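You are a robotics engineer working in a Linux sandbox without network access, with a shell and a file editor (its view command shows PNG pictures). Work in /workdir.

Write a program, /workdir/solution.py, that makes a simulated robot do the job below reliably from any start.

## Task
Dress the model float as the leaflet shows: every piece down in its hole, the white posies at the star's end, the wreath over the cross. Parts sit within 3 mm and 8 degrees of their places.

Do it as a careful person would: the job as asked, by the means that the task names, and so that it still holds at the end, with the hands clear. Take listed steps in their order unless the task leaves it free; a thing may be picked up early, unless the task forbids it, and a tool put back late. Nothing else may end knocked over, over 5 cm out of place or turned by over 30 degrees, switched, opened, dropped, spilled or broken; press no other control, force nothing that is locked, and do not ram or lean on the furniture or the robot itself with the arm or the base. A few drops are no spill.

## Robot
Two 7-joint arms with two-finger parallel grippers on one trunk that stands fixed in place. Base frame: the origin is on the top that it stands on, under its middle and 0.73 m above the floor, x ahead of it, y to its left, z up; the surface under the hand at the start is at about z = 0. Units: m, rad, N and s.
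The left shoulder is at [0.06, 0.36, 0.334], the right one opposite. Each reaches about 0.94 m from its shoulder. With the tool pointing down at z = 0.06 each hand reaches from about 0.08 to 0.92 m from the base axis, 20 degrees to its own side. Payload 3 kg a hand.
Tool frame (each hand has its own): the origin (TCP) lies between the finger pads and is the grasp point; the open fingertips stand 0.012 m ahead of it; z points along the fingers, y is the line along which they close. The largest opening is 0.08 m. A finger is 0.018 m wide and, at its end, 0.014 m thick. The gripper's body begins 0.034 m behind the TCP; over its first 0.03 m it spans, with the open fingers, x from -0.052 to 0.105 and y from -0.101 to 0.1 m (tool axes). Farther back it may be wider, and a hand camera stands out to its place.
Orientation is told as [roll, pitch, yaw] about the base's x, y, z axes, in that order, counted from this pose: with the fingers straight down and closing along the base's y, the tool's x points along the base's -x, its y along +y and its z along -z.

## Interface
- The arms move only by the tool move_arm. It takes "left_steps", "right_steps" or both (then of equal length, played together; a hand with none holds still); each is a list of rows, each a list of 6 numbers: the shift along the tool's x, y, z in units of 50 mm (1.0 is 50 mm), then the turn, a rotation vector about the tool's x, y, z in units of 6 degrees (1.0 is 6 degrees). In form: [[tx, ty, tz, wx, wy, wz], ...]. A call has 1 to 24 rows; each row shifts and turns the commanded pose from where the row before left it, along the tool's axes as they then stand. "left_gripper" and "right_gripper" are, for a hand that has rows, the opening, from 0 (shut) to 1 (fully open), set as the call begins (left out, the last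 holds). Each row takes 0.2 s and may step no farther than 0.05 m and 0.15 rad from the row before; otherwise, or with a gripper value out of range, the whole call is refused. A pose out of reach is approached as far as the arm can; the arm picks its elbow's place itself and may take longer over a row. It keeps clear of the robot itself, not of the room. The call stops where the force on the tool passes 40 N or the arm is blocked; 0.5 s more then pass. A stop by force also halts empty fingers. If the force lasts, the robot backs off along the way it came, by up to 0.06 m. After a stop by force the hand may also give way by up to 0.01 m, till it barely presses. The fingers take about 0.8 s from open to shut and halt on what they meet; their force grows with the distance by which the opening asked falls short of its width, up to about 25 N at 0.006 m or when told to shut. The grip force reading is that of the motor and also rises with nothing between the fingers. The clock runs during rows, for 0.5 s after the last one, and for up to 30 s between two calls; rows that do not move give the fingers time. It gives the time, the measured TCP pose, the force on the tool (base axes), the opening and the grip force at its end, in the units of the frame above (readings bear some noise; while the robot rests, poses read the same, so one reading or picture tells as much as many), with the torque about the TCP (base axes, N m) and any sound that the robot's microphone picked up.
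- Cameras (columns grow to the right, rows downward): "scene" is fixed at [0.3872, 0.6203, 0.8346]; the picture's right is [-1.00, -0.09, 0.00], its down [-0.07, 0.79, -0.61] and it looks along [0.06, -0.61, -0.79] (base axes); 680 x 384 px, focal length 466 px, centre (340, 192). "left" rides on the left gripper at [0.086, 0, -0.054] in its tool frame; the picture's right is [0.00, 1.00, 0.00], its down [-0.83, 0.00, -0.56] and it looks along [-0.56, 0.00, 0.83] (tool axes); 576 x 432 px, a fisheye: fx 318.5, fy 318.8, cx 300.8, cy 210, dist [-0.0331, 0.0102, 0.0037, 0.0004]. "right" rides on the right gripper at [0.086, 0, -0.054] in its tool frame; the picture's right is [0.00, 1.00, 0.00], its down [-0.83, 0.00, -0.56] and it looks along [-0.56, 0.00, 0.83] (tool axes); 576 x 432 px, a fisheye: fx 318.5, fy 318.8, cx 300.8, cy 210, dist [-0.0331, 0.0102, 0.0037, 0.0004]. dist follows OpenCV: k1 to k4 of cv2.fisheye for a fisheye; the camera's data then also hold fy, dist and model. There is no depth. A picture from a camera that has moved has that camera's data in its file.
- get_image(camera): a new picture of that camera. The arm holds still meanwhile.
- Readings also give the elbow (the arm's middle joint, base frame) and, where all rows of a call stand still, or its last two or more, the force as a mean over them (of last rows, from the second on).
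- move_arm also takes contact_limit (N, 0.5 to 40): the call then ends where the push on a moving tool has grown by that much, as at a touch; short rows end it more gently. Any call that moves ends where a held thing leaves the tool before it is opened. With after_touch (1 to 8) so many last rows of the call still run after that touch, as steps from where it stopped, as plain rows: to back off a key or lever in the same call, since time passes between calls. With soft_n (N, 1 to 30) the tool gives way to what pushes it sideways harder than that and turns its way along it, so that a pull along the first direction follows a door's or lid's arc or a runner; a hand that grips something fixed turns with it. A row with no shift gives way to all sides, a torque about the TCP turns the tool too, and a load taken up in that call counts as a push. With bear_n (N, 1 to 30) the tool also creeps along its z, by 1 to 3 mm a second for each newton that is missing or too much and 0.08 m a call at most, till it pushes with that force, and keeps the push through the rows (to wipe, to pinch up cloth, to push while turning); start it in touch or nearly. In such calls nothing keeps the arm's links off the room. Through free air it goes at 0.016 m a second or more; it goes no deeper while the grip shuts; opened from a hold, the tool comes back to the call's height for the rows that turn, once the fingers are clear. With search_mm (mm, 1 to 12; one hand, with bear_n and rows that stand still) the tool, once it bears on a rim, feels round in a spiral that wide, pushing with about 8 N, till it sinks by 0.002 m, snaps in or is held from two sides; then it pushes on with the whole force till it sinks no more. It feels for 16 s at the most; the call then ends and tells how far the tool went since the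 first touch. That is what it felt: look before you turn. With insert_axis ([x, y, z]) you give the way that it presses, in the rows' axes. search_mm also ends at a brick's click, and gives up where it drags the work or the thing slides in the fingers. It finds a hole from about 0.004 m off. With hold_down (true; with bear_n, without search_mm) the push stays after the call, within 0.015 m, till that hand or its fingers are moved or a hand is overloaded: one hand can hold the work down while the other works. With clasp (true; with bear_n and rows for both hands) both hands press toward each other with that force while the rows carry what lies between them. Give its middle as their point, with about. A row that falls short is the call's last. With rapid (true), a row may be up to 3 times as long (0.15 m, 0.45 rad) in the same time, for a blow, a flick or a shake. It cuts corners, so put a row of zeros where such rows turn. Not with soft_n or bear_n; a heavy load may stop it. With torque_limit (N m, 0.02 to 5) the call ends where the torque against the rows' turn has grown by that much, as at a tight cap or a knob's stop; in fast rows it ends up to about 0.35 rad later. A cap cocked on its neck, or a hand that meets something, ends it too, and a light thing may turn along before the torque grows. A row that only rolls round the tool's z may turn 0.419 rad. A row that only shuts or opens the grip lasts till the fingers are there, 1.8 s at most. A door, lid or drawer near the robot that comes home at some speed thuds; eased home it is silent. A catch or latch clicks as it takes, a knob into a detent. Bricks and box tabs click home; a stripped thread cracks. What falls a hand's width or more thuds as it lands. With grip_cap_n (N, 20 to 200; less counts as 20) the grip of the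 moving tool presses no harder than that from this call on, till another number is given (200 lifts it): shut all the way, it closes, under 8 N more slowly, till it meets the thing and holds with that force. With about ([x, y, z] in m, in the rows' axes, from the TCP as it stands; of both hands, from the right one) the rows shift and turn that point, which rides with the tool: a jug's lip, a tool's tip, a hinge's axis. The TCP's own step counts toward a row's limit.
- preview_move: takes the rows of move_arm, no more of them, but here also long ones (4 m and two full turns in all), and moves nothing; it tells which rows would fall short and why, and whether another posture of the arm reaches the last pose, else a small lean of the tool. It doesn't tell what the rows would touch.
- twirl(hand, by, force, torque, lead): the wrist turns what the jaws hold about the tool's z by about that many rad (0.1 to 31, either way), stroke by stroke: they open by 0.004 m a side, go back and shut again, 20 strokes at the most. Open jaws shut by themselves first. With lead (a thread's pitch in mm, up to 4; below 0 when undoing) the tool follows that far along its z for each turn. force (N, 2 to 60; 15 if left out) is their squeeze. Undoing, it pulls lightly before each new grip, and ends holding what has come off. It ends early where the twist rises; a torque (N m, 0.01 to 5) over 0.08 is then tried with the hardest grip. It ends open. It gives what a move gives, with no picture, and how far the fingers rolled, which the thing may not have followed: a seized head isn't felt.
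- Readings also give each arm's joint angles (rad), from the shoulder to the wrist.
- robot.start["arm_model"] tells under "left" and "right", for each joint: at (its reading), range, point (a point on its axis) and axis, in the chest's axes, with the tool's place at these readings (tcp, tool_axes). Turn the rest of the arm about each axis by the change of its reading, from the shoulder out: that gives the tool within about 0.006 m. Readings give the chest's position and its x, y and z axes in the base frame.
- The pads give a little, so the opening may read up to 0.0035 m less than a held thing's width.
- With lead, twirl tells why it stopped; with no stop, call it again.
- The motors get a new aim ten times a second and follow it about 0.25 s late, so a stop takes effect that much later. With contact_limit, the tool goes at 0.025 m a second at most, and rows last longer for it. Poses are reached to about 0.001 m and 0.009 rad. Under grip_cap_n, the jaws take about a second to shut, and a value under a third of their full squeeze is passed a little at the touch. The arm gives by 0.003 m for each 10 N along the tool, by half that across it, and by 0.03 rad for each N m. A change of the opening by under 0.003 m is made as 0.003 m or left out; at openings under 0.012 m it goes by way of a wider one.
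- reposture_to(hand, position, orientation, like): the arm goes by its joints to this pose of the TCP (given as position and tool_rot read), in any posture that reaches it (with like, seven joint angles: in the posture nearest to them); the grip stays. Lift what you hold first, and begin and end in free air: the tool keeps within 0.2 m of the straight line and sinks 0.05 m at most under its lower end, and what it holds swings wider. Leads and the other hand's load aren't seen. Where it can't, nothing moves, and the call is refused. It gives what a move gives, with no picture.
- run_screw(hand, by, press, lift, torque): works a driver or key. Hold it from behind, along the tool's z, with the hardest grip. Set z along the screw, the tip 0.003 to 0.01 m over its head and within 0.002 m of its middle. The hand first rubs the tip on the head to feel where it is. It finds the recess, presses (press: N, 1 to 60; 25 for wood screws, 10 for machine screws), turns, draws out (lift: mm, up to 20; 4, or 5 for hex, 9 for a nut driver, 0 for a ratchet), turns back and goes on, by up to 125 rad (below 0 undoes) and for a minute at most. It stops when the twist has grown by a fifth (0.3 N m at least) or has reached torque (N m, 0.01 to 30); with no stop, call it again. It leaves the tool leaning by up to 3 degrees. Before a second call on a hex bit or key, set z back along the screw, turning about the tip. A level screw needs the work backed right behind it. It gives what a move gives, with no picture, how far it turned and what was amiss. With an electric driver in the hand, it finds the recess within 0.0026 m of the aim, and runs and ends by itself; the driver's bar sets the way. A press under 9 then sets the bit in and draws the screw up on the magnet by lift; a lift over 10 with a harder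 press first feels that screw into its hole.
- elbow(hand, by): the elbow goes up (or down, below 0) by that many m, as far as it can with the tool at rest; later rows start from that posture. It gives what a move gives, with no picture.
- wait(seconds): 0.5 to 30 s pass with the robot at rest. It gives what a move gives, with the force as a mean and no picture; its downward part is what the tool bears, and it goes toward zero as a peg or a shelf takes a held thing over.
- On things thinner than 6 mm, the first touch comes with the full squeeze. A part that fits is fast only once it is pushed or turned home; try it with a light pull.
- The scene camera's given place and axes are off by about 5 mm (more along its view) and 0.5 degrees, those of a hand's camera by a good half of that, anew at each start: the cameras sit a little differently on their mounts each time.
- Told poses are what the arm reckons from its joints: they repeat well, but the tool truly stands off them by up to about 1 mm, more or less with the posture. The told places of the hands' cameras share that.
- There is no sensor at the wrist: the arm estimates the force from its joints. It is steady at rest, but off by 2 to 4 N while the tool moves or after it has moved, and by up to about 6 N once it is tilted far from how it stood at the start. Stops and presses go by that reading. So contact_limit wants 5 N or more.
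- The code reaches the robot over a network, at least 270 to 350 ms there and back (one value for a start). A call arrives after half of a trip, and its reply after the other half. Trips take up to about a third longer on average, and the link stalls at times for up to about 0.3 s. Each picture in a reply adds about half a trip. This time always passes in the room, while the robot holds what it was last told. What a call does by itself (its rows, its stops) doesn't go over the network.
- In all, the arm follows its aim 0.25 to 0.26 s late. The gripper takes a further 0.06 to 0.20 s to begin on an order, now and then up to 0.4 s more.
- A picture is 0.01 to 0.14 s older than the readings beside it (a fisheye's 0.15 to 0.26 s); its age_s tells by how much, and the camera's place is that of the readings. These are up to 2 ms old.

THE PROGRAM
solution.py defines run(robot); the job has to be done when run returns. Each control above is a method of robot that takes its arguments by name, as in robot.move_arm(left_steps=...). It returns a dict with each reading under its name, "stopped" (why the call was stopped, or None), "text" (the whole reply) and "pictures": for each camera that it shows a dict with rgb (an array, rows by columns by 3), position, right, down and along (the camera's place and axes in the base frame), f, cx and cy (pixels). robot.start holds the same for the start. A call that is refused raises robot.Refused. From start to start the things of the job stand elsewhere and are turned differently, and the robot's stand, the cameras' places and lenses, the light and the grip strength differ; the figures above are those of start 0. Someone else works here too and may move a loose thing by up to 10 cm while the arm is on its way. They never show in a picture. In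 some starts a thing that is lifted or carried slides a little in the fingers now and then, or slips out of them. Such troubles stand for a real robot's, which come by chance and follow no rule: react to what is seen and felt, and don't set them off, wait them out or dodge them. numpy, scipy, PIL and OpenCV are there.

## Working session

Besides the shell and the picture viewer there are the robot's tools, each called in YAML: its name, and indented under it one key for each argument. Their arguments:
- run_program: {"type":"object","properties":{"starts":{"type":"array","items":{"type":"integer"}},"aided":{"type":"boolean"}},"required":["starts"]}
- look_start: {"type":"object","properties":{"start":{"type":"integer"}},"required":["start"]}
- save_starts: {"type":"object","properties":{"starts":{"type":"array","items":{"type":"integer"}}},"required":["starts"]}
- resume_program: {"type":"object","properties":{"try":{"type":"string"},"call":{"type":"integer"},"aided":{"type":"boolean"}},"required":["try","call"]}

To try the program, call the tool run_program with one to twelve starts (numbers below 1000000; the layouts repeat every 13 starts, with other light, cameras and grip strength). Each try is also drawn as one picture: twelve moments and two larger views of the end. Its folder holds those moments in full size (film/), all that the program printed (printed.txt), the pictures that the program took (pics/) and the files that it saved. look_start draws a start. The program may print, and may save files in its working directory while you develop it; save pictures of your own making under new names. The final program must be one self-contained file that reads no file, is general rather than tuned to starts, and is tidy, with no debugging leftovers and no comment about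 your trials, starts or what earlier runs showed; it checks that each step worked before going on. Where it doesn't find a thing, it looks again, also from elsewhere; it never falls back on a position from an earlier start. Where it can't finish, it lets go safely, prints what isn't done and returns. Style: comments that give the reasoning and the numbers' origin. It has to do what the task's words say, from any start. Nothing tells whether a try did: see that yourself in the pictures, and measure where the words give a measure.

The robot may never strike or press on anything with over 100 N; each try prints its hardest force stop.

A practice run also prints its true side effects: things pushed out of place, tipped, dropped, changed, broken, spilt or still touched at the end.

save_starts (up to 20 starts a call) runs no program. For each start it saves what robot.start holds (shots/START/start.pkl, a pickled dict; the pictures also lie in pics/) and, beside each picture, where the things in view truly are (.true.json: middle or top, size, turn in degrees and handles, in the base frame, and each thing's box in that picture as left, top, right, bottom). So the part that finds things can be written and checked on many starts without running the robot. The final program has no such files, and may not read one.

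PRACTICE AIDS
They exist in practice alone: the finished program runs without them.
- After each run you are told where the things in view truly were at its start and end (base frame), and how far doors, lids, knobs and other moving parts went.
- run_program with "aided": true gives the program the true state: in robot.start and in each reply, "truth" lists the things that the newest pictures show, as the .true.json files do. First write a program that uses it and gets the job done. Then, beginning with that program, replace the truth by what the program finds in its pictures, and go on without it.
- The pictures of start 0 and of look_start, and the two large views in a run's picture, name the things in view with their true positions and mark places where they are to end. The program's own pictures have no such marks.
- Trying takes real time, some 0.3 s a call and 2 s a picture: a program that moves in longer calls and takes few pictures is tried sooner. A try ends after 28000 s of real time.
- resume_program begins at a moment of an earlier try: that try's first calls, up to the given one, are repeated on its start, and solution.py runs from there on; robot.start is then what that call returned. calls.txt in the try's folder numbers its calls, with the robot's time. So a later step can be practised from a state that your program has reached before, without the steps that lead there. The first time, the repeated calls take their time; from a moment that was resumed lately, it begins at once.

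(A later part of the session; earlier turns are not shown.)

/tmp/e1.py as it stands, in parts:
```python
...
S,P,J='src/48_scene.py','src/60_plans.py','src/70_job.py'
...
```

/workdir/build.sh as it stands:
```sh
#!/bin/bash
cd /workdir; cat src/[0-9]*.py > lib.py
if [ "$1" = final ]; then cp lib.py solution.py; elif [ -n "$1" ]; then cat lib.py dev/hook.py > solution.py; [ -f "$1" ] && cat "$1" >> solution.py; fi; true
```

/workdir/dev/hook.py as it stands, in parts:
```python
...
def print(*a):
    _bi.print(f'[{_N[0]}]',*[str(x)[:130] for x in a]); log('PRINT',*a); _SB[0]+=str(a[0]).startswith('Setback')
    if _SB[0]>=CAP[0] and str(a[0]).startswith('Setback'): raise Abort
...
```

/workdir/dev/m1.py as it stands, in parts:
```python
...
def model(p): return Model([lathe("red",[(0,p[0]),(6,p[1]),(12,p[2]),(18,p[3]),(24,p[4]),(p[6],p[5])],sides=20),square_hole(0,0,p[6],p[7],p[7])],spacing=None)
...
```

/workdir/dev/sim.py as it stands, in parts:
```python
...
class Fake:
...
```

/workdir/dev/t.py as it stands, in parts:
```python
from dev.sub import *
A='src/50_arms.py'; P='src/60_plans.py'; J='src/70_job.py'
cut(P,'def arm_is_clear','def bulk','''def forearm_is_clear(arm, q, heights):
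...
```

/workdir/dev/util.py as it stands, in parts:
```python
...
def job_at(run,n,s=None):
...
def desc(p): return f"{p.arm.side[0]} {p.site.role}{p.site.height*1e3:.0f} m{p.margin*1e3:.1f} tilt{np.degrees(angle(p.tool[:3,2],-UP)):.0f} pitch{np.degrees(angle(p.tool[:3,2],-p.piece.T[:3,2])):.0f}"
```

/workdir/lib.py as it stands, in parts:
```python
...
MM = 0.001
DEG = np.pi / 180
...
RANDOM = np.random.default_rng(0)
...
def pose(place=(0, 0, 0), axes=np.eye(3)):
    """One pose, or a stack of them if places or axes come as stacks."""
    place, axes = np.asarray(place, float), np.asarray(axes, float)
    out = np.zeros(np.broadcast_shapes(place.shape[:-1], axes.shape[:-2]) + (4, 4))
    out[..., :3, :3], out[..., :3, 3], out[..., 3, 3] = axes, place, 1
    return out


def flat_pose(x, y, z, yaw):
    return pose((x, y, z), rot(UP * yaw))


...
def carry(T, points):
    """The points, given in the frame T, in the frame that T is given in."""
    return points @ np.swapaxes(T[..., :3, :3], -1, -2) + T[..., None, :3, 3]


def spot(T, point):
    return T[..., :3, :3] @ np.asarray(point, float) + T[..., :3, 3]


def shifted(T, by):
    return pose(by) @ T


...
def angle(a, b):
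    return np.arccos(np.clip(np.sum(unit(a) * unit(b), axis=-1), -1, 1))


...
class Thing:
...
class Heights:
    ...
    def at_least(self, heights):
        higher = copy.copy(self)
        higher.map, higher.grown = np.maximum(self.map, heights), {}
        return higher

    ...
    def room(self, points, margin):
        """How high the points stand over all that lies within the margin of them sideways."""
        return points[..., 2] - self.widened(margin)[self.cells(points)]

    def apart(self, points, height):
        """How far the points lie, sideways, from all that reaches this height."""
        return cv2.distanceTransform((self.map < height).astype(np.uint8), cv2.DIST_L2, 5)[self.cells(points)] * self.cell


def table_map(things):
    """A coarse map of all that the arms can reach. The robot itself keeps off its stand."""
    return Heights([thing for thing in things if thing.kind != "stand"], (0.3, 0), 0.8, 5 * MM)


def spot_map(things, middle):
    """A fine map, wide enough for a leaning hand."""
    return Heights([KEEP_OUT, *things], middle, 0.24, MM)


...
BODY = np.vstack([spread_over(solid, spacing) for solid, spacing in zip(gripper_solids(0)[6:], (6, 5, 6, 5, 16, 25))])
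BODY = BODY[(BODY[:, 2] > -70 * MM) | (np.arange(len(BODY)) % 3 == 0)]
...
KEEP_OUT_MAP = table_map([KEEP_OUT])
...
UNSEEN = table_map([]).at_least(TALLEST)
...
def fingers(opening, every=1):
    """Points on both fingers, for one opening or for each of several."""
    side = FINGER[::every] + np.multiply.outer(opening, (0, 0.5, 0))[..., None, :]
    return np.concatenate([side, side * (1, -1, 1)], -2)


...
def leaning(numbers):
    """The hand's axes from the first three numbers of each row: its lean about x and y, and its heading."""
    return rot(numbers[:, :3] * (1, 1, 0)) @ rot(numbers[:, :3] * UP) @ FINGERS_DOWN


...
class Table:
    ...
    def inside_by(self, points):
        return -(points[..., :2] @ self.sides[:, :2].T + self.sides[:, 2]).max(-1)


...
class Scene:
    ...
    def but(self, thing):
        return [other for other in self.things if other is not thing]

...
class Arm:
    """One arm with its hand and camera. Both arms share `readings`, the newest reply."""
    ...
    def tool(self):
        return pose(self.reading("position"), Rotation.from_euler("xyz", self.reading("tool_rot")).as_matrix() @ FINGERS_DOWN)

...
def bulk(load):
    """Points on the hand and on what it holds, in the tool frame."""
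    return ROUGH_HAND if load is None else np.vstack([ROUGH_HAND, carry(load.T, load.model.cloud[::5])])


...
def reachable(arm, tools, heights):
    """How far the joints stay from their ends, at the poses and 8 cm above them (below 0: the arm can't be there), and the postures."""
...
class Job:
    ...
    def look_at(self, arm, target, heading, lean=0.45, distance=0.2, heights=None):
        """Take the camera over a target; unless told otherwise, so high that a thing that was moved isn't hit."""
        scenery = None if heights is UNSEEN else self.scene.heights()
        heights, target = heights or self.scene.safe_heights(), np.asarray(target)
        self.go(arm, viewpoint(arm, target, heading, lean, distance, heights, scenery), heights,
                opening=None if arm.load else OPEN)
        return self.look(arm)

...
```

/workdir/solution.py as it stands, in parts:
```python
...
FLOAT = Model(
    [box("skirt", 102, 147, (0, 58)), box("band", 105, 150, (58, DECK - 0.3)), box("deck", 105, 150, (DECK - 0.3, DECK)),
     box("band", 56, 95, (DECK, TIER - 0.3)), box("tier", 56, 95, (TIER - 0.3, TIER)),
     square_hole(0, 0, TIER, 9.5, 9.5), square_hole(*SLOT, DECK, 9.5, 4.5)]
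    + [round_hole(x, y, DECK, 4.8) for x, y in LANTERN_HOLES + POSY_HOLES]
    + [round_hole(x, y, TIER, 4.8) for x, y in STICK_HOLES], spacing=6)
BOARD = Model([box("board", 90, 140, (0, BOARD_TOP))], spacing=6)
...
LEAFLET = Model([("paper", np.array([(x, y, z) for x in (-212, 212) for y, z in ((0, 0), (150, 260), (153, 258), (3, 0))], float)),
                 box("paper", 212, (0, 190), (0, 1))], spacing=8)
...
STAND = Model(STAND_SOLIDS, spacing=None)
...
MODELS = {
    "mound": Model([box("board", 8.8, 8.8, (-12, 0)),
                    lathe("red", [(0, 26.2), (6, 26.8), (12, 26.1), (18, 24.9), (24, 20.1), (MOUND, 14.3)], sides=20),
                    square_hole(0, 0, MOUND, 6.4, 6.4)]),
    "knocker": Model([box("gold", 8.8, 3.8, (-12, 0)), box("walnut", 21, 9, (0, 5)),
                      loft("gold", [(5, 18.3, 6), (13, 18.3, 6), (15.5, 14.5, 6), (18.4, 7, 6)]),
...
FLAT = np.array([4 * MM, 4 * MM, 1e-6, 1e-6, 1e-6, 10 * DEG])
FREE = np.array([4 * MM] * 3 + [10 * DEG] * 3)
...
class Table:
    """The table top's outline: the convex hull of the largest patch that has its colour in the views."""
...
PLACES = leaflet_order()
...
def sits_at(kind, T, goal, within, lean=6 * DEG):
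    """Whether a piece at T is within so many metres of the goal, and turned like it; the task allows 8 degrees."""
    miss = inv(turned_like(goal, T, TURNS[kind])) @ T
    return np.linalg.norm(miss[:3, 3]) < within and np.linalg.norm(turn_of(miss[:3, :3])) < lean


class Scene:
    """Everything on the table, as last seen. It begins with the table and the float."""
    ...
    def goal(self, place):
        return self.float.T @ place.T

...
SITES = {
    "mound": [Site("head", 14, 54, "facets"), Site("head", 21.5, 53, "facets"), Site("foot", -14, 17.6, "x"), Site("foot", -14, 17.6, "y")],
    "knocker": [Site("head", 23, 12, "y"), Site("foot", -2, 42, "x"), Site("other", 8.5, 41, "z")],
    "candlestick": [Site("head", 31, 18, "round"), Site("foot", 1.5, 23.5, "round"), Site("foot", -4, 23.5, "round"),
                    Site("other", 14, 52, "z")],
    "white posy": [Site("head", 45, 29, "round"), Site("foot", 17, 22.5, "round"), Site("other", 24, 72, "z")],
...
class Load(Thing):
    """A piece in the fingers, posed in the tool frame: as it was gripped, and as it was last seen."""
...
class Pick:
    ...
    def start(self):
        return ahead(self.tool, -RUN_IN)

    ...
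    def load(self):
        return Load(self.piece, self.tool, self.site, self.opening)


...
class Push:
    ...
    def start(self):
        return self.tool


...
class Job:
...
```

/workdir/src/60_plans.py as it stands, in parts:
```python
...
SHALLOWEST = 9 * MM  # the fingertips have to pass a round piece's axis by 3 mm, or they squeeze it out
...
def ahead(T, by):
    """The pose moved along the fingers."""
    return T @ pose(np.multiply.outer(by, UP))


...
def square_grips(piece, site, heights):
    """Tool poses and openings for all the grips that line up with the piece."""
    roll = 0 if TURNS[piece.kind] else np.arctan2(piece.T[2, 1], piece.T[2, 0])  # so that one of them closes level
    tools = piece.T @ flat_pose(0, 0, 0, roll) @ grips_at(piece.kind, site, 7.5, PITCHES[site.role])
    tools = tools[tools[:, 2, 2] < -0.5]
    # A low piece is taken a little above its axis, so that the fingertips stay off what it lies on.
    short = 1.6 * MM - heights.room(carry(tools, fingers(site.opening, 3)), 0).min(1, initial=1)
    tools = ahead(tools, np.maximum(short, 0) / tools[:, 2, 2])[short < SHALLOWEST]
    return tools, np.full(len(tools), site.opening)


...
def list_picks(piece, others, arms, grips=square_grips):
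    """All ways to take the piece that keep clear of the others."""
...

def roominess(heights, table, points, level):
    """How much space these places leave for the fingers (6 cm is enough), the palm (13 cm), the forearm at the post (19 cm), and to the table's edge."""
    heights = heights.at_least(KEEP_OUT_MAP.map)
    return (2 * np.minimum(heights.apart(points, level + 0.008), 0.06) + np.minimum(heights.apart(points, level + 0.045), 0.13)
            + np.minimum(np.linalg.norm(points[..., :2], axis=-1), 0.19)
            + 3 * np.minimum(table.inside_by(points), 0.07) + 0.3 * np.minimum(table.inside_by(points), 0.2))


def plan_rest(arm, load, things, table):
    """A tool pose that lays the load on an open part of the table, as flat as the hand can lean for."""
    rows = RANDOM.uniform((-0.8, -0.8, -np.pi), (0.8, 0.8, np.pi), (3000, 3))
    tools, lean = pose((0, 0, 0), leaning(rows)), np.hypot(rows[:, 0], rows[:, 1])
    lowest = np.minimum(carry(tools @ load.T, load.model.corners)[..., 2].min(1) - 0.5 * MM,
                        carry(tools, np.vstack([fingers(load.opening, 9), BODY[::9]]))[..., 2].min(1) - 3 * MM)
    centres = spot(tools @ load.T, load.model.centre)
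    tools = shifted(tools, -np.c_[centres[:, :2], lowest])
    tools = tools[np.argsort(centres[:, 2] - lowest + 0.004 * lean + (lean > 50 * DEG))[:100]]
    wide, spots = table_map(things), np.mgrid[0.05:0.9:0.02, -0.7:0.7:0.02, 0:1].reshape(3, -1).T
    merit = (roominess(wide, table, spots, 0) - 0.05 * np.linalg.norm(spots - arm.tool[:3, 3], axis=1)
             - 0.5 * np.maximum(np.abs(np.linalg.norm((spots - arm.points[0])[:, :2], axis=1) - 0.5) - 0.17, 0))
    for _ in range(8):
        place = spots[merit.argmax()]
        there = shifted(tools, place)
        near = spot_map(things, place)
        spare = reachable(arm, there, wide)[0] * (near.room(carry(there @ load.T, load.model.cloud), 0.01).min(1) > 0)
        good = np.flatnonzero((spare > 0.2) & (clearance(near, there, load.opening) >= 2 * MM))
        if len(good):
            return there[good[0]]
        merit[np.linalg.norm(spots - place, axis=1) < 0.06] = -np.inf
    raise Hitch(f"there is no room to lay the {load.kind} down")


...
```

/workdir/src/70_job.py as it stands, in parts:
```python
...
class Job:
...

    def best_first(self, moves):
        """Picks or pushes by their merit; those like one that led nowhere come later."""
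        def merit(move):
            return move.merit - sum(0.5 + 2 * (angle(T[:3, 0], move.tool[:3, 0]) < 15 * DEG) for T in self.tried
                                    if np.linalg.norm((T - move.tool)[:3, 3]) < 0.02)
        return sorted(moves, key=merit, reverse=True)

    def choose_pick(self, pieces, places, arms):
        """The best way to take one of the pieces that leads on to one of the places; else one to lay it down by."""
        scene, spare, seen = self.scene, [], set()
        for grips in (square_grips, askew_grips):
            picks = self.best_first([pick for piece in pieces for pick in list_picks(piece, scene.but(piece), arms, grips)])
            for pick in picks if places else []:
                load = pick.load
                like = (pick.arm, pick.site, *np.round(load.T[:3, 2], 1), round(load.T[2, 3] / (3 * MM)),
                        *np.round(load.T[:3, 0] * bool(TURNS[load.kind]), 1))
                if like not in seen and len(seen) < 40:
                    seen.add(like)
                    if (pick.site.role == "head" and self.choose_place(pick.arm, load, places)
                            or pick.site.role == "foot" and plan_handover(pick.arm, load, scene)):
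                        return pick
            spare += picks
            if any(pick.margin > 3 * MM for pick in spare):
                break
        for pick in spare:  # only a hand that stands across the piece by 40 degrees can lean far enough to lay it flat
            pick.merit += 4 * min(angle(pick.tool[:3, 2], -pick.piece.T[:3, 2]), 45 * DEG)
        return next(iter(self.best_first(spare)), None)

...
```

```bash
cd /workdir; export OMP_NUM_THREADS=1 OPENBLAS_NUM_THREADS=1; python - <<'EOF'
from dev.sub import *
cut('src/70_job.py','''    def best_first(self, moves):''','''    def choose_pick(self''','''    def repeats(self, move):
        """How often a move like this one has led nowhere; one at the same spot with another heading counts as a fifth."""
        return sum(1 if angle(T[:3, 0], move.tool[:3, 0]) < 15 * DEG else 0.2 for T in self.tried
                   if np.linalg.norm((T - move.tool)[:3, 3]) < 0.02)

    def best_first(self, moves):
        return sorted(moves, key=lambda move: move.merit - 2.5 * self.repeats(move), reverse=True)

''')
sub('src/70_job.py','''            for pick in picks if places else []:
''','''            fresh = [pick for pick in picks if self.repeats(pick) < 2]
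            for pick in fresh if places else []:
''')
sub('src/70_job.py','''            if any(pick.margin > 3 * MM for pick in spare):
''','''            if any(pick.margin > 3 * MM for pick in fresh):
''')
cut('src/60_plans.py','''def roominess(''','''def plan_rest(''','''def roominess(heights, table, points, level):
    """How much space these places leave for the hand, and to the table's edge.

    6 cm is enough for the fingers, 13 cm for the palm, and 19 cm for the wrist at the leaflet and at the post.
    """
    wrist = np.minimum(heights.apart(points, 0.2), 0.19) + np.minimum(np.linalg.norm(points[..., :2], axis=-1), 0.19)
    heights = heights.at_least(KEEP_OUT_MAP.map)
    return (2 * np.minimum(heights.apart(points, level + 0.008), 0.06) + np.minimum(heights.apart(points, level + 0.045), 0.13)
            + wrist + 3 * np.minimum(table.inside_by(points), 0.07) + 0.3 * np.minimum(table.inside_by(points), 0.2))


''')
sub('src/60_plans.py','''    # A low piece is taken a little above its axis, so that the fingertips stay off what it lies on.
    short = 1.6 * MM - heights.room(carry(tools, fingers(site.opening, 3)), 0).min(1, initial=1)
    tools = ahead(tools, np.maximum(short, 0) / tools[:, 2, 2])[short < SHALLOWEST]
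''','''    # A low piece is taken a little above its axis, so that the fingertips stay off what it lies on.
    # Those that lean along it reach deeper with their lower corners.
    short = 1.6 * MM - heights.room(carry(tools, fingers(site.opening, 3)), 0).min(1, initial=1)
    tools = ahead(tools, np.maximum(short, 0) / tools[:, 2, 2])[short < SHALLOWEST + 3 * MM * np.abs(tools[:, 2, 0])]
''')
EOF
./build.sh; cat > dev/z5.py <<'EOF'
# where can a lying taper be picked, and where are things laid down?
from dev.util import *
import sys
J,v=job_at('025_start99',246); S=J.scene
p=[p for p in S.loose if p.kind=='taper'][0]; print([desc(k) for k in list_picks(p,S.but(p),J.arms)][:8])
others=S.but(p); wide=table_map(others); T0=shifted(p.T,-p.centre*(1,1,0))
for x in np.arange(.85,0,-.05):
    row=''
    for y in np.arange(.6,-.7,-.05):
        c=np.array([x,y,0.])
        if S.table.inside_by(c)<.01: row+=' '; continue
        if wide.at_least(KEEP_OUT_MAP.map).room(c,.03)<-.003: row+='#'; continue
        n=0
        for yw in (0,1.57):
            q=Thing('taper',p.model,shifted(flat_pose(0,0,0,yw)@T0,c)); n+=bool(list_picks(q,others,J.arms))
        row+='012'[n]
    print('%.2f'%x,row,flush=True)
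spots=np.mgrid[0.05:0.9:0.02, -0.7:0.7:0.02, 0:1].reshape(3, -1).T; m=roominess(wide,S.table,spots,0); print(spots[np.argsort(-m)[:6]],np.sort(-m)[:6])
EOF
timeout 550 python -m dev.z5
```

```text
['r foot0 m9.0 tilt15 pitch105', 'r foot0 m9.0 tilt15 pitch105', 'r foot0 m9.0 tilt45 pitch135']
0.85                222222     
0.80               22222222    
0.75              2###222222   
0.70             2#####222222  
0.65            2#######222222 
0.60           1#########222222
0.55          1##########222222
0.50         2##########2222222
0.45        21#########00222222
0.40       2#########0##1222222
0.35      2##############122222
0.30     2###############112222
0.25    22##############001222 
0.20   1221############000012  
0.15  11##############0####1   
0.10   1########0####0#####    
0.05    #####110####00####     
[[ 0.51 -0.46  0.  ]
 [ 0.47 -0.5   0.  ]
 [ 0.53 -0.44  0.  ]
 [ 0.53 -0.42  0.  ]
 [ 0.49 -0.48  0.  ]
 [ 0.51 -0.44  0.  ]] [-0.9 -0.9 -0.9 -0.9 -0.9 -0.9]
```

```bash
cd /workdir; export OMP_NUM_THREADS=1 OPENBLAS_NUM_THREADS=1; cat > dev/z1.py <<'EOF'
from dev.sim import *
J,v=job_at('025_start97',138); R=Fake(J)
for a in J.arms: a.robot=R
a=J.arms[0]; _w=Arm.worm_up
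def w(s): r=_w(s); print('worm',r,s.joints,s.tool[:3,3]*1e3,'room',spot_map(J.scene.things,s.tool[:3,3]).room(carry(s.tool,bulk(s.load)),.003).min()*1e3); return r
Arm.worm_up=w
J.look_at(a,(0.3,0.3,0),0,.1,.39,UNSEEN); print(a.joints,a.tool[:3,3])
EOF
python -m dev.z1; timeout 500 python -m dev.sim 6 8 22 2>&1 | tail -40
```

```text
worm True [ 0.85 -0.08  0.09  2.8   1.47  0.28  1.93] [307.5  68.9 134.5] room 41.080630781611355
worm True [ 0.8  -0.32  0.1   2.89  1.04  0.37  1.92] [307.51  68.9  194.5 ] room 100.6375307622312
worm True [ 0.72 -0.52  0.12  2.88  0.77  0.54  1.93] [307.51  68.9  254.5 ] room 156.90734646262084
worm True [ 0.67 -0.65  0.12  2.82  0.63  0.73  1.94] [307.51  68.9  314.5 ] room 219.20084214336845
[ 0.17 -0.6  -0.    2.6   0.08  1.63  0.16] [0.31 0.3  0.33]
6 missing lantern
start 6
   RESCUE Pick white posy [299.  72.  27.] r head45 m3.0 tilt18 pitch65 
   MOVED white posy [ 570. -460.    0.] tilt 85
   handover knocker left
Setback: no lantern is to be seen.
Setback: no lantern is to be seen.
Setback: no lantern is to be seen.
Setback: no lantern is to be seen.
Setback: no lantern is to be seen.
Setback: no lantern is to be seen.
Not in place: lantern.
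6 robot t 1434 calls 479 repostures 190 cpu 119
start 8
   handover knocker right
   handover pink posy right
The float is dressed.
8 robot t 1006 calls 338 repostures 88 cpu 108
start 22
   handover candlestick right
   GAP -0.004 right [130. 201. 156.]
   MOVED lantern [ 42. 159.   0.] tilt 88
   handover candlestick right
   handover lantern right
The float is dressed.
22 robot t 1085 calls 379 repostures 107 cpu 134
```

```bash
cd /workdir; export OMP_NUM_THREADS=1 OPENBLAS_NUM_THREADS=1; tail -3 runs/025_start97/calls.txt; cat > dev/mkres.py <<'EOF'
# python -m dev.mkres run view  -> dev/tail.py: the job goes on from the state logged at that view
from dev.util import *
import sys,base64
run,n=sys.argv[1],int(sys.argv[2]); J,v=job_at(run,n); S=J.scene; cal={}
for k in range(n,12,-1):
    p=load(f'runs/{run}/v%03d.pkl'%k); cal.setdefault(p['side'],(p['mount'],p['white']))
    if len(cal)==2: break
st=dict(things=v.p['things'],cal=cal,load=v.p['load'],side=v.side,sides=S.table.sides,model=load(f'shots/{int(run.split("start")[1])%13}/start.pkl')['arm_model'])
open('dev/tail.py','w').write('''
import base64 as _b
_st=_pk.loads(_b.b64decode(%r))
_init=Job.__init__
def _i(J,robot):
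    if 'arm_model' not in robot.start: robot.start['arm_model']=_st['model']
    _init(J,robot); ALL={**MODELS,'float':FLOAT,'board':BOARD,'leaflet':LEAFLET,'stand':STAND}
    th=[Thing(k,ALL[k],T,FLAT if f else FREE) for k,T,f in _st['things']]; S=J.scene=Scene.__new__(Scene); S.arms=J.arms; g=lambda k:[t for t in th if t.kind==k]
    S.stand,S.float,S.boards,S.leaflet=g('stand')[0],g('float')[0],g('board'),g('leaflet')[0]
    S.table=Table.__new__(Table); S.table.sides=_st['sides']; S.loose=[]; S.seated={}; J.sure=True
    for t in th:
        if t.kind in MODELS:
            t.support=.7; pl=[p for p in PLACES if p.kind==t.kind and sits_at(t.kind,t.T,S.goal(p),.003)]
            if pl: S.seated[pl[0]]=t
            else: S.loose.append(t)
    for a in J.arms:
        a.mount[:],a.white[:]=_st['cal'][a.side]; a.calibrated=True
        if _st['load'] and a.side==_st['side']:
            k,T,G=_st['load']; a.load=Load(Thing(k,MODELS[k],a.tool@T),a.tool,SITES[k][0],SITES[k][0].opening); a.load.T=T; a.load.gripped=G
Job.__init__=_i
'''%base64.b64encode(pickle.dumps(st)))
EOF
python -m dev.mkres 025_start97 138; ./build.sh dev/tail.py; wc solution.py
```

```text
491 828.9 s move_arm
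492 830.9 s move_arm
493 831.2 s get_image
  2558  18080 154346 solution.py
```

resume_program:
  try: "025_start97"
  call: 493

```text
start 97: the program ran to its end; ended at 1588 s after 459 calls; force stops 0; side effects: may lantern is still touched; picture: runs/026_start97/film.png
truly, at the start (base frame, m): model float middle [0.429, 0.018, 0.054], turned 138.0 degrees; white posy middle [0.717, -0.156, 0.044], turned 135.0 degrees; pink posy middle [0.704, -0.24, 0.013], turned -17.0 degrees; brass knocker middle [0.575, -0.025, 0.009], turned 28.0 degrees; gilt candlestick middle [0.647, -0.329, 0.026], turned 178.0 degrees; gilt candlestick middle [0.625, -0.16, 0.034], turned 135.0 degrees; little taper middle [0.581, -0.116, 0.037], turned 135.0 degrees; little lantern middle [0.621, -0.252, 0.054], turned 135.0 degrees; little lantern middle [0.577, -0.208, 0.054], turned 135.0 degrees; little taper middle [0.533, -0.164, 0.037], turned 135.0 degrees; wooden cross middle [0.529, -0.256, 0.076], turned 135.0 degrees; yellow wreath middle [0.353, 0.212, 0.027], turned 137.0 degrees; pink posy middle [0.364, 0.316, 0.013], turned -36.0 degrees; white posy middle [0.3, 0.072, 0.027], turned 147.0 degrees; little taper middle [0.307, 0.162, 0.037], turned 137.0 degrees; gilt candlestick middle [0.261, 0.204, 0.034], turned 137.0 degrees
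truly, at the end (base frame, m): model float middle [0.429, 0.018, 0.054], turned 138.0 degrees; white posy middle [0.521, -0.003, 0.104], turned 159.0 degrees; pink posy middle [0.337, 0.039, 0.104], turned -18.0 degrees; brass knocker middle [0.514, 0.113, 0.089], turned -42.0 degrees; gilt candlestick middle [0.502, 0.049, 0.122], turned -156.0 degrees; gilt candlestick middle [0.452, 0.094, 0.122], turned 163.0 degrees; little taper middle [0.581, -0.116, 0.037], turned 135.0 degrees; little lantern middle [0.575, 0.057, 0.114], turned 170.0 degrees; little lantern middle [0.452, 0.167, 0.114], turned 171.0 degrees; little taper middle [0.533, -0.164, 0.037], turned 135.0 degrees; wooden cross middle [0.529, -0.256, 0.076], turned 135.0 degrees; yellow wreath middle [0.352, 0.213, 0.027], turned 137.0 degrees; pink posy middle [0.46, -0.071, 0.104], turned 62.0 degrees; white posy middle [0.398, 0.107, 0.104], turned 132.0 degrees; gilt candlestick middle [0.406, -0.058, 0.122], turned 99.0 degrees; gilt candlestick middle [0.356, -0.013, 0.122], turned 99.0 degrees
[0] Setback: there is no room to lay the white posy down.
[0] Setback: there is no room to lay the white posy down.
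[0] Setback: there is no room to lay the white posy down.
[0] Setback: there is no room to lay the white posy down.
[80] Setback: the left hand can't reach its aim.
[86] Setback: the left hand can't reach its aim.
[92] Setback: the left hand can't reach its aim.
[98] Setback: the left hand can't reach its aim.
[179] Setback: there is no room to lay the lantern down.
[179] Setback: there is no room to lay the lantern down.
[179] Setback: there is no room to lay the lantern down.
[179] Setback: there is no room to lay the lantern down.
[396] Setback: the right hand can't get there from its posture.
[397] Setback: the right hand can't get there from its posture.
[398] Setback: the right hand can't get there from its posture.
[399] Setback: the right hand can't get there from its posture.
[405] Setback: the left camera couldn't look over the table.
[411] Setback: the left camera couldn't look over the table.
[417] Setback: the left camera couldn't look over the table.
[423] Setback: the left camera couldn't look over the table.
[429] Setback: the left camera couldn't look over the table.
[435] Setback: the left camera couldn't look over the table.
[441] Setback: the left camera couldn't look over the table.
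[447] Setback: the left camera couldn't look over the table.
[453] Setback: the left camera couldn't look over the table.
[459] Setback: the left camera couldn't look over the table.
ABORTED at 459 t 1546.4 seated 12
```

```bash
cd /workdir; L=runs/026_start97/log.txt; grep -v "OTHER POST\|fit " $L | head -30 | cut -c1-200; echo ....; grep -v "OTHER POST\|fit " $L | awk '/\[6[5-9]\]/{f=1} f' | head -32| cut -c1-200; echo ....;  grep -v "OTHER POST\|fit " $L | awk '/\[37[5-9]\]/{f=1} f' | head -50| cut -c1-330
```

```text
> lay_down left
PRINT Setback: there is no room to lay the white posy down.
> lay_down left
PRINT Setback: there is no room to lay the white posy down.
> lay_down left
PRINT Setback: there is no room to lay the white posy down.
> lay_down left
PRINT Setback: there is no room to lay the white posy down.
> survey
    NOPATH left [0.8 0.2 0.1 2.7 1.9 0.3 1.5] [ 0.2 -0.6  0.   2.6  0.1  1.6  0.1]
    [2] t848 l move n3 cont=6 [308.8  67.8 135.7] q [ 0.8 -0.1  0.1  2.8  1.5  0.3  1.9] F [ 0.  0. -2.] w26.8   
    NOPATH left [ 0.8 -0.1  0.1  2.8  1.5  0.3  1.9] [ 0.2 -0.6  0.   2.6  0.1  1.6  0.1]
    [4] t851 l move n5 cont=6 [308.8  68.3 195.5] q [ 0.8 -0.3  0.1  2.9  1.   0.4  1.9] F [-1. -1. -1.] w26.8   
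    NOPATH left [ 0.8 -0.3  0.1  2.9  1.   0.4  1.9] [ 0.2 -0.6  0.   2.6  0.1  1.6  0.1]
    [6] t855 l move n4 cont=6 [308.7  68.4 256.1] q [ 0.7 -0.5  0.1  2.9  0.8  0.5  1.9] F [ 0. -1. -2.] w26.8   
    NOPATH left [ 0.7 -0.5  0.1  2.9  0.8  0.5  1.9] [ 0.2 -0.6  0.   2.6  0.1  1.6  0.1]
    [8] t858 l move n3 cont=6 [308.5  68.6 315.8] q [ 0.7 -0.7  0.1  2.8  0.6  0.7  1.9] F [ 0.  0. -1.] w26.8   
    [10] t860 l move n1 [308.4  68.4 346. ] q [ 0.6 -0.7  0.2  2.8  0.6  0.8  1.9] F [-0.  1. -2.] w26.8   
    [11] t863 l repo n0 [307.5 299.8 345.5] q [ 0.2 -0.6  0.   2.6  0.1  1.7  0.1] F [ 0. -0. -2.] w26.8   
    [13] t864 l move n1 [307.8 299.9 333.8] q [ 0.2 -0.6  0.   2.6  0.1  1.6  0.1] F [-0.  1.  0.] w26.8   
['stopped', 'text', 'taken', 'pictures'] None
    [14] look left v001
      load white posy [-38.2   1.5  23.8] [ 0.93 -0.   -0.36] doubts 0
    [15] t868 l repo n0 [479.2  47.8 334.9] q [0.3 0.  0.1 2.  0.6 1.3 1. ] F [-1.  2. -1.] w26.8   
    [16] look left v002
      load white posy [-37.9   1.3  23.8] [ 0.93 -0.   -0.36] doubts 0
    [17] t872 l repo n0 [458.  -29.8 335.2] q [ 0.7  0.4  0.1  1.4 -0.   1.9 -0. ] F [ 1.  1. -1.] w26.8   
    [18] look left v003
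      load white posy [-37.7   2.2  23.8] [ 0.93 -0.05 -0.36] doubts 0
    [19] t875 l repo n0 [413.2  42.  331.9] q [ 0.7 -0.1  0.2  2.2 -0.4  1.2 -1.1] F [ 2. -1.  1.] w26.8   
....
    [66] t966 l move n5 cont=6 [649.7  25.4  24.8] q [ 0.3  0.9  0.2  1.5  0.1  0.9 -2.7] F [-1.  1.  4.] w26.8   
    [67] t968 l move n1 grip=0.45 [649.5  26.3  22.9] q [ 0.3  0.9  0.2  1.5  0.1  0.9 -2.7] F [-1. -0.  1.] w35.7   
    [68] t970 l move n7 [649.1  25.7  62.8] q [ 0.3  0.8  0.2  1.5  0.1  1.  -2.6] F [ 0.  0. -2.] w35.7   
> search [631.  20.  15.] 
    [70] t972 l move n4 [649.   25.8 202.7] q [ 0.3  0.6  0.2  1.5  0.2  1.2 -2.6] F [ 1.  0. -1.] w35.7   
    [71] t975 l repo n0 [631.1  38.9 202.7] q [ 0.6  0.5 -0.   1.6 -0.2  1.1 -0.9] F [ 0. -1. -1.] w35.7   
    [73] t977 l move n1 grip=1.0 [631.  39. 186.] q [ 0.6  0.5 -0.   1.7 -0.2  1.1 -0.9] F [0. 1. 1.] w80.0   
    [74] look left v020
    [75] t980 l repo n0 [612.1  23.4 185.8] q [0.5 0.6 0.1 1.6 0.  1.2 0.3] F [ 1.  1. -0.] w80.0   
    [76] look left v021
    [77] t984 l repo n0 [623.9   2.7 185.1] q [0.4 0.5 0.1 1.8 0.2 0.8 1.6] F [ 1. -1.  2.] w80.0   
    [78] look left v022
  searched: missing {} ['white posy[631.  26.  12.] 0.69']
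  chose <white posy [631.  26.  12.] left head45 m9.0 tilt38 op36 sk0 ptilt85> 0.6s
> take <white posy [631.  26.  12.] left head45 m9.0 tilt38 op36 sk0 ptilt85> 
    [79] t992 l repo n0 [596.4  31.1 179. ] q [0.4 0.5 0.1 1.8 0.  1.  0.4] F [ 1. -2.  1.] w80.0   
    [80] look left v023
  chose <white posy [632.  26.  12.] left head45 m9.0 tilt38 op36 sk0 ptilt85> 0.6s
PRINT Setback: the left hand can't reach its aim.
  chose <white posy [632.  26.  12.] left head45 m2.0 tilt38 op36 sk0 ptilt85> 1.6s
  chose  0.2s
> take <white posy [632.  26.  12.] left head45 m2.0 tilt38 op36 sk0 ptilt85> 
    [82] t997 l move n1 [596.9  30.7 200.2] q [0.4 0.5 0.1 1.8 0.  1.1 0.4] F [ 0.  2. -2.] w80.0   
    [83] t1002 l repo n0 [662.7  22.4 199.5] q [ 0.5  0.5  0.   1.7 -0.1  0.8 -2.7] F [-1.  0.  1.] w80.0   
    [85] t1004 l move n1 grip=1.0 [661.9  22.  170.9] q [ 0.5  0.5  0.   1.8 -0.1  0.7 -2.7] F [-0. -0.  1.] w80.0   
    [86] look left v024
  chose <white posy [630.  26.  12.] left head45 m2.0 tilt38 op36 sk0 ptilt85> 0.9s
PRINT Setback: the left hand can't reach its aim.
  chose <white posy [630.  26.  12.] left head45 m9.0 tilt38 op36 sk0 ptilt85> 1.3s
> take <white posy [630.  26.  12.] left head45 m9.0 tilt38 op36 sk0 ptilt85> 
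    [88] t1008 l move n1 [661.5  21.9 199.7] q [ 0.5  0.5  0.   1.7 -0.1  0.8 -2.7] F [ 1.  0. -0.] w80.0   
    [89] t1013 l repo n0 [595.8  30.9 200.8] q [0.5 0.5 0.1 1.8 0.  1.1 0.4] F [-0. -1.  0.] w80.0   
....
    [375] t1512 r repo n0 [ 597.  -121.9  324.8] q [0.2 0.2 0.1 1.9 0.4 1.2 0.2] F [1. 0. 1.] w80.0   
    [376] t1516 r repo n0 [342.9 331.  124.8] q [0.9 0.9 0.1 1.3 0.8 1.1 1.2] F [ 1. -1. -1.] w80.0   
    [378] t1518 r move n2 grip=0.44 [341.4 331.3  65. ] q [0.9 1.  0.2 1.3 0.8 1.  1.1] F [ 1. -1. -0.] w34.7   
    [380] t1520 r move n2 [341.2 331.5 124.2] q [0.9 0.9 0.2 1.3 0.7 1.1 1.2] F [ 2. -2. -1.] w34.7   
    [381] t1523 r repo n0 [ 597.4 -121.9  322.2] q [0.3 0.2 0.  1.9 0.4 1.2 0.2] F [ 1. -0.  1.] w34.7   
    [382] t1525 r repo n0 [ 391.1 -514.   388. ] q [-0.4 -0.6 -0.   2.5 -0.   1.2 -0.8] F [0. 2. 1.] w34.7   
    [383] look right v102
  chose <lantern [305. 353.   7.] right foot2 m4.5 tilt4 op31 sk11 ptilt95> 2.1s
    [384] t1531 r repo n0 [ 614.5 -107.5  309.7] q [ 0.3  0.2  0.2  1.9 -0.2  1.1 -0.8] F [-1. -0. -1.] w34.7   
    [385] REFUSED right reposture_to [ 0.3  0.2  0.2  1.9 -0.2  1.1 -0.8] [ 1.1  1.   0.3  1.2 -0.4  0.9 -0.9] the right arm's order was refused: it found no way there; nothing moved
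    [387] t1536 r move n16 [274.3 370.6  68.6] q [ 1.   1.   0.5  1.2 -0.5  0.9 -0.8] F [-1.  1.  0.] w34.7   
    [389] t1539 r move n1 grip=0.39 [275.3 372.6  69.8] q [ 1.   1.   0.5  1.2 -0.5  0.9 -0.8] F [-1. -0.  0.] w30.7   
    [390] look right v103
    [392] t1543 r move n4 cont=6 [277.5 372.4  16. ] q [ 1.   1.2  0.4  1.2 -0.6  0.9 -0.8] F [1. 0. 1.] w30.7   
    [393] t1544 r move n1 grip=0.0 [277.6 372.3  16.1] q [ 1.   1.2  0.4  1.2 -0.6  0.9 -0.8] F [1. 0. 1.] w22.4   
    [394] t1546 r move n6 [277.2 372.9  45.7] q [ 1.   1.1  0.4  1.2 -0.6  0.9 -0.8] F [-1. -1. -1.] w22.4   
    [395] look right v104
      load lantern [-0.4  0.4  4.9] [ 0.96 -0.26  0.08] doubts 0
> hand_over right  
    [396] PREVIEW right hand would fall short: row 3, 4, 5, 6 (row 3: the arm would meet the other arm; short by 0.038 m and 0.0 rad; another posture of the arm reaches the last pose)
PRINT Setback: the right hand can't get there from its posture.
> hand_over right  
    [397] PREVIEW right hand would fall short: row 3, 4, 5, 6 (row 3: the arm would meet the other arm; short by 0.038 m and 0.0 rad; another posture of the arm reaches the last pose)
PRINT Setback: the right hand can't get there from its posture.
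> hand_over right  
    [398] PREVIEW right hand would fall short: row 3, 4, 5, 6 (row 3: the arm would meet the other arm; short by 0.038 m and 0.0 rad; another posture of the arm reaches the last pose)
PRINT Setback: the right hand can't get there from its posture.
> hand_over right  
    [399] PREVIEW right hand would fall short: row 3, 4, 5, 6 (row 3: the arm would meet the other arm; short by 0.038 m and 0.0 rad; another posture of the arm reaches the last pose)
PRINT Setback: the right hand can't get there from its posture.
> survey
    [400] PREVIEW right hand would fall short: row 2, 3, 4, 5, 6, 7 (row 2: the arm would meet the other arm; short by 0.01 m and 0.0 rad; another posture of the arm reaches the last pose)
    [401] PREVIEW right hand would fall short: row 2, 3, 4, 5, 6, 7 (row 2: the arm would meet the other arm; short by 0.01 m and 0.0 rad; another posture of the arm reaches the last pose)
    [402] PREVIEW right hand would fall short: row 2, 3, 4, 5, 6, 7 (row 2: the arm would meet the other arm; short by 0.01 m and 0.0 rad; another posture of the arm reaches the last pose)
    [403] PREVIEW right hand would fall short: row 2, 3, 4, 5, 6, 7 (row 2: the arm would meet the other arm; short by 0.01 m and 0.0 rad; another posture of the arm reaches the last pose)
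    [404] PREVIEW right hand would fall short: row 2, 3, 4, 5, 6, 7 (row 2: the arm would meet the other arm; short by 0.01 m and 0.0 rad; another posture of the arm reaches the last pose)
    [405] PREVIEW right hand would fall short: row 2, 3, 4, 5, 6, 7 (row 2: the arm would meet the other arm; short by 0.01 m and 0.0 rad; another posture of the arm reaches the last pose)
PRINT Setback: the left camera couldn't look over the table.
> survey
    [406] PREVIEW right hand would fall short: row 2, 3, 4, 5, 6, 7 (row 2: the arm would meet the other arm; short by 0.01 m and 0.0 rad; another posture of the arm reaches the last pose)
    [407] PREVIEW right hand would fall short: row 2, 3, 4, 5, 6, 7 (row 2: the arm would meet the other arm; short by 0.01 m and 0.0 rad; another posture of the arm reaches the last pose)
    [408] PREVIEW right hand would fall short: row 2, 3, 4, 5, 6, 7 (row 2: the arm would meet the other arm; short by 0.01 m and 0.0 rad; another posture of the arm reaches the last pose)
    [409] PREVIEW right hand would fall short: row 2, 3, 4, 5, 6, 7 (row 2: the arm would meet the other arm; short by 0.01 m and 0.0 rad; another posture of the arm reaches the last pose)
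    [410] PREVIEW right hand would fall short: row 2, 3, 4, 5, 6, 7 (row 2: the arm would meet the other arm; short by 0.01 m and 0.0 rad; another posture of the arm reaches the last pose)
    [411] PREVIEW right hand would fall short: row 2, 3, 4, 5, 6, 7 (row 2: the arm would meet the other arm; short by 0.01 m and 0.0 rad; another posture of the arm reaches the last pose)
PRINT Setback: the left camera couldn't look over the table.
> survey
    [412] PREVIEW right hand would fall short: row 2, 3, 4, 5, 6, 7 (row 2: the arm would meet the other arm; short by 0.01 m and 0.0 rad; another posture of the arm reaches the last pose)
    [413] PREVIEW right hand would fall short: row 2, 3, 4, 5, 6, 7 (row 2: the arm would meet the other arm; short by 0.01 m and 0.0 rad; another posture of the arm reaches the last pose)
    [414] PREVIEW right hand would fall short: row 2, 3, 4, 5, 6, 7 (row 2: the arm would meet the other arm; short by 0.01 m and 0.0 rad; another posture of the arm reaches the last pose)
```

```bash
cd /workdir; L=runs/026_start97/log.txt; grep -v "OTHER POST\|fit \|  load" $L | awk '/\[16[0-9]\]/{f=1} /\[376\]/{f=0} f' | grep -v "^    \[.*\(repo\|move\|look\)" | cut -c1-250 | head -60;  grep -v "OTHER POST\|fit " $L | awk '/\[36[0-9]\]/{f=1} /\[376\]/{f=0} f' | cut -c1-150
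```

```text
  searched: missing {} ['lantern[ 499. -415.   13.] 0.46']
  scene float [429.  18.] 138.0 boards 2 seated 9 missing {} odd ['lantern[251.  19.  40.]FREE', 'white posy[631.  26.  12.]', 'lantern[ 499. -415.   13.]'] cpu 18
  chose <lantern [251.  19.  40.] left head50 m4.5 tilt15 op35 sk0 ptilt36> 0.6s
  RESCUE <lantern [251.  19.  40.] left head50 m4.5 tilt15 op35 sk0 ptilt36>
> take <lantern [251.  19.  40.] left head50 m4.5 tilt15 op35 sk0 ptilt36> 
  chose <lantern [251.  20.  40.] left head50 m4.5 tilt4 op35 sk0 ptilt36> 0.5s
> lay_down left
PRINT Setback: there is no room to lay the lantern down.
> lay_down left
PRINT Setback: there is no room to lay the lantern down.
> lay_down left
PRINT Setback: there is no room to lay the lantern down.
> lay_down left
PRINT Setback: there is no room to lay the lantern down.
> survey
> search [ 500. -413.   13.] 
  searched: missing {} ['lantern[ 499. -415.   13.] 0.47']
> search [630.  26.  12.] 
  searched: missing {} ['white posy[630.  25.  12.] 0.71']
  scene float [428.  17.] 138.2 boards 2 seated 9 missing {} odd ['lantern[ 499. -415.   13.]', 'white posy[630.  25.  12.]'] cpu 17
> lay_down left
> search [310. 360.  20.] 
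  searched: missing {} ['lantern[308. 355.  16.]FREE 0.48']
  chose <white posy [630.  25.  12.] left foot17 m6.0 tilt25 op30 sk0 ptilt85> 1.3s
> take <white posy [630.  25.  12.] left foot17 m6.0 tilt25 op30 sk0 ptilt85> 
  chose <white posy [631.  26.  12.] left foot17 m9.0 tilt25 op30 sk0 ptilt85> 0.7s
> seat left white posy@[ 83. -46.] 
> let_go left  
  chose <lantern [ 621. -253.   54.] right head50 m9.0 tilt0 op35 sk0 ptilt0> 1.8s
> take <lantern [ 621. -253.   54.] right head50 m9.0 tilt0 op35 sk0 ptilt0> 
  chose <lantern [ 621. -252.   54.] right head50 m6.0 tilt0 op35 sk0 ptilt0> 0.7s
> seat right lantern@[ -83. -127.] 
> let_go right  
  chose <lantern [ 578. -209.   54.] right head50 m6.0 tilt0 op35 sk0 ptilt0> 1.3s
> take <lantern [ 578. -209.   54.] right head50 m6.0 tilt0 op35 sk0 ptilt0> 
  chose <lantern [ 577. -208.   54.] right head50 m6.0 tilt0 op35 sk0 ptilt0> 0.7s
> seat right lantern@[  83. -127.] 
> let_go right  
  chose <lantern [308. 355.  16.] right foot23 m2.0 tilt1 op31 sk0 ptilt104> 1.2s
> take <lantern [308. 355.  16.] right foot23 m2.0 tilt1 op31 sk0 ptilt104> 
  chose <lantern [306. 354.   9.] right head50 m4.5 tilt43 op35 sk0 ptilt93> 0.6s
    [360] t1483 r move n1 grip=1.0 [315.2 361.5 130.4] q [ 0.9  0.9  0.5  1.3 -0.6  0.9 -2.3] F [-1.  2.  2.] w80.0   
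    [361] look right v100
    [363] t1486 r move n1 [314.4 361.5 159.3] q [ 0.9  0.9  0.5  1.3 -0.6  1.  -2.3] F [ 1.  1. -0.] w80.0   
    [364] t1489 r repo n0 [ 605.7 -121.9  327.9] q [ 0.3  0.1  0.2  1.9 -0.3  1.1 -1.5] F [ 0.  1. -1.] w80.0   
    [365] t1492 r repo n0 [ 391.6 -514.3  387.7] q [-0.4 -0.6 -0.   2.5 -0.   1.2 -0.8] F [ 0. -0.  1.] w80.0   
    [366] t1495 r repo n0 [ 608.8 -124.2  335.4] q [ 0.3  0.2  0.2  1.8 -0.2  1.2 -1. ] F [ 1. -1. -2.] w80.0   
    [367] REFUSED right reposture_to [ 0.3  0.2  0.2  1.8 -0.2  1.2 -1. ] [ 1.   0.9  0.3  1.2 -0.5  1.1 -1.1] the right arm's order was refused: it f
    [369] t1501 r move n16 [312.7 350.2 130.5] q [ 0.9  1.   0.7  1.2 -0.8  1.2 -1. ] F [ 1. -1.  1.] w80.0   
    [371] t1502 r move n1 [314.1 349.8 159.9] q [ 0.8  1.   0.8  1.2 -0.8  1.3 -1. ] F [0. 0. 0.] w80.0   
    [372] t1505 r repo n0 [ 594.4 -106.8  324.3] q [ 0.2  0.2  0.4  1.8 -0.4  1.3 -0.9] F [-1.  0. -0.] w80.0   
    [373] t1508 r repo n0 [ 392.6 -514.4  388.2] q [-0.4 -0.6 -0.   2.5 -0.   1.3 -0.8] F [-0.  1.  0.] w80.0   
    [374] look right v101
  chose <lantern [306. 354.   9.] right head50 m4.5 tilt43 op35 sk0 ptilt93> 0.6s
    [375] t1512 r repo n0 [ 597.  -121.9  324.8] q [0.2 0.2 0.1 1.9 0.4 1.2 0.2] F [1. 0. 1.] w80.0   
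```

View /workdir/runs/026_start97/film.png

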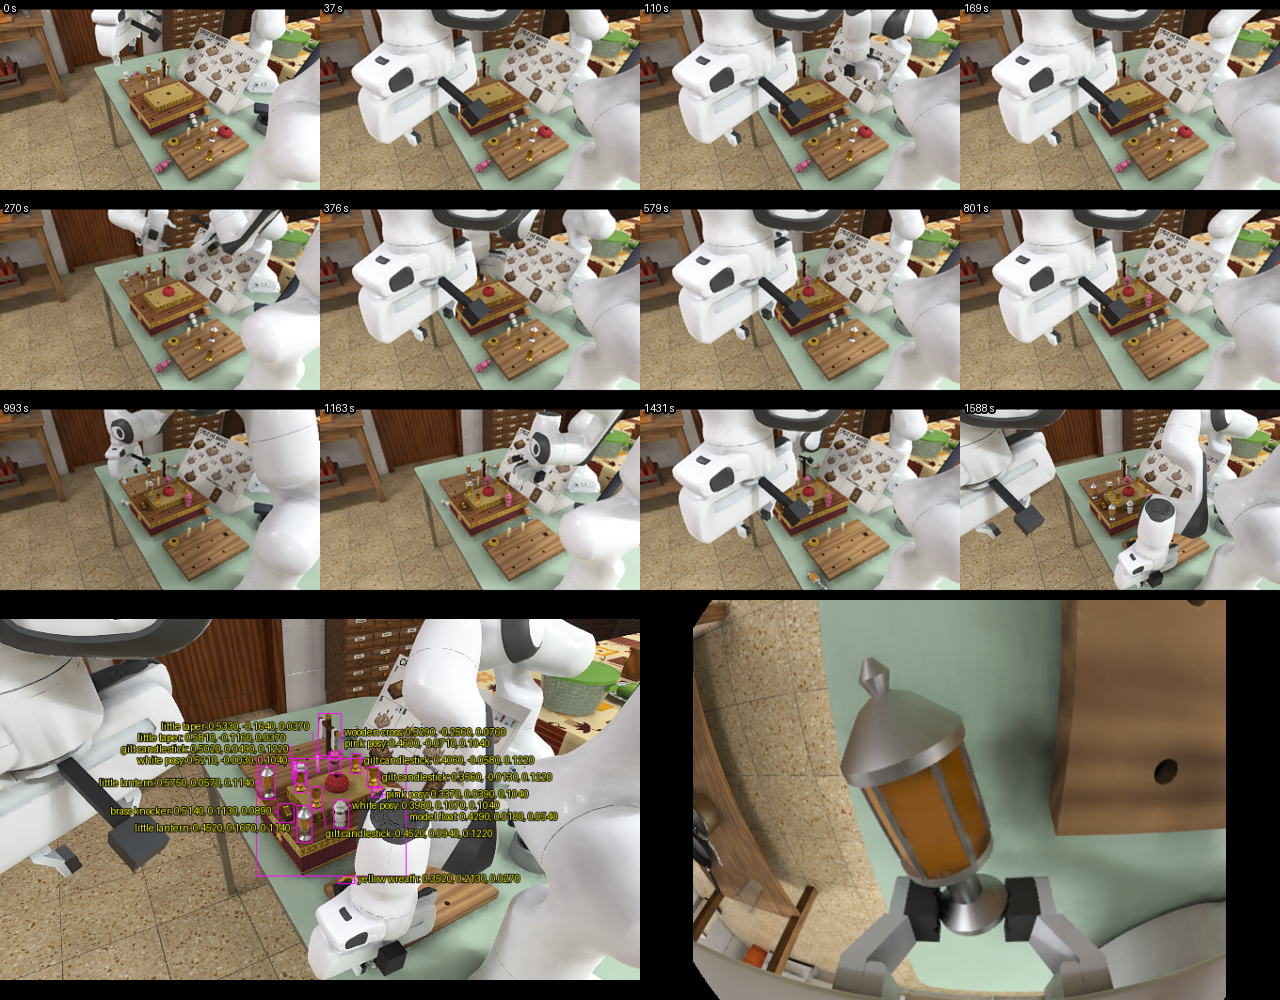

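```bash
cd /workdir; export OMP_NUM_THREADS=1 OPENBLAS_NUM_THREADS=1; grep -n "look" runs/026_start97/log.txt | awk -F'[][]' '$2>170 && $2<185' | tr '\n' ' '; cat > dev/z6.py <<'EOF'
from dev.util import *
def study(run,n):
    J,v=job_at(run,n); S=J.scene; arm=[a for a in J.arms if a.load][0]; load=arm.load; things,table=S.things,S.table
    rows = RANDOM.uniform((-0.8, -0.8, -np.pi), (0.8, 0.8, np.pi), (3000, 3))
    tools, lean = pose((0, 0, 0), leaning(rows)), np.hypot(rows[:, 0], rows[:, 1])
    lowest = np.minimum(carry(tools @ load.T, load.model.corners)[..., 2].min(1) - 0.5 * MM, carry(tools, np.vstack([fingers(load.opening, 9), BODY[::9]]))[..., 2].min(1) - 3 * MM)
    centres = spot(tools @ load.T, load.model.centre)
    tools = shifted(tools, -np.c_[centres[:, :2], lowest]); k=np.argsort(centres[:, 2] - lowest + 0.004 * lean + (lean > 50 * DEG))[:100]
    tools = tools[k]; print(load.kind,arm.side,'lean',np.degrees(lean[k]).min(),np.degrees(lean[k]).max(),'centre z',(centres[k,2]-lowest[k])[[0,-1]]*1e3)
    wide=table_map(things)
    for x in np.arange(.85,0,-.05):
        row='';row2=''
        for y in np.arange(.6,-.7,-.05):
            c=np.array([x,y,0.])
            if table.inside_by(c)<.01: row+='   '; continue
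            if wide.at_least(KEEP_OUT_MAP.map).room(c,.03)<-.003: row+=' ##'; continue
            ok=(reachable(arm,shifted(tools[:40],c),wide)[0]>.2).any()
            row+=('+' if ok else ' ')+'%2d'%(100*roominess(wide,table,c[None],0)[0])
        print('%.2f'%x,row,flush=True)
study('025_start97',138)
EOF
python -m dev.z6
```

```text
244:    [171] look left v050 252:    [174] look left v051 261:    [179] look left v052 white posy left lean 10.5578485791977 22.943983962112462 centre z [13.13 14.51]
0.85                                               73 84 87 86 77                  
0.80                                           +74 82 87 88 87 86 77               
0.75                                        +74 ## ## 82 88 88 87 86 77            
0.70                                     +72 ## ## ## ## 78 84 86 87 86 77         
0.65                                  +63 ## ## ## ## ## ## ## 85 88 87 86 77      
0.60                                ## ##+72 ## ## ## ## ## ## ## 87 88 87 86 77   
0.55                            +59 ## ## ##+73 ## ## ## ## ## ## ## 85 88 87 86 75
0.50                         +60 ## ## ## ## ## ## ## ## ## ## 70 ## ## 84 87 87 81
0.45                      +66 ## ## ## ## ## ## ## ## ## ## ## ## 63 ## 78 84 87 86
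0.40                   +73 ## ## ## ## ## ## ## ## ##+73 ## ## ## ## 61 74 83 86 85
0.35                +74 ## ## ## ## ## ## ## ## ## ## ## ## ## ## ## 60 73 82 85 77
0.30              74 ## ## ## ## ## ## ## ## ## ## ## ## ## ## ## ## 70 76 82 79 67
0.25           72 82 ## ## ## ## ## ## ## ## ## ## ## ## ## ## ## 69 75 81 77 67   
0.20        71 79 75 75 ## ## ## ## ## ## ## ## ## ## ## ## ## 62 65 74 73 67      
0.15     65 72 ## ## ## ## ## ## ## ## ##+68 ## ## ## ## ## ## ## ## ## 61         
0.10        55 ## ## ## ## ## ## ## ##+68+61 ## ## ## ## ## ## ## ## ##            
0.05           ## ## ## ## ## 82 78 71 ## ## ## 50 ## 63 ## ## ## ##               
```

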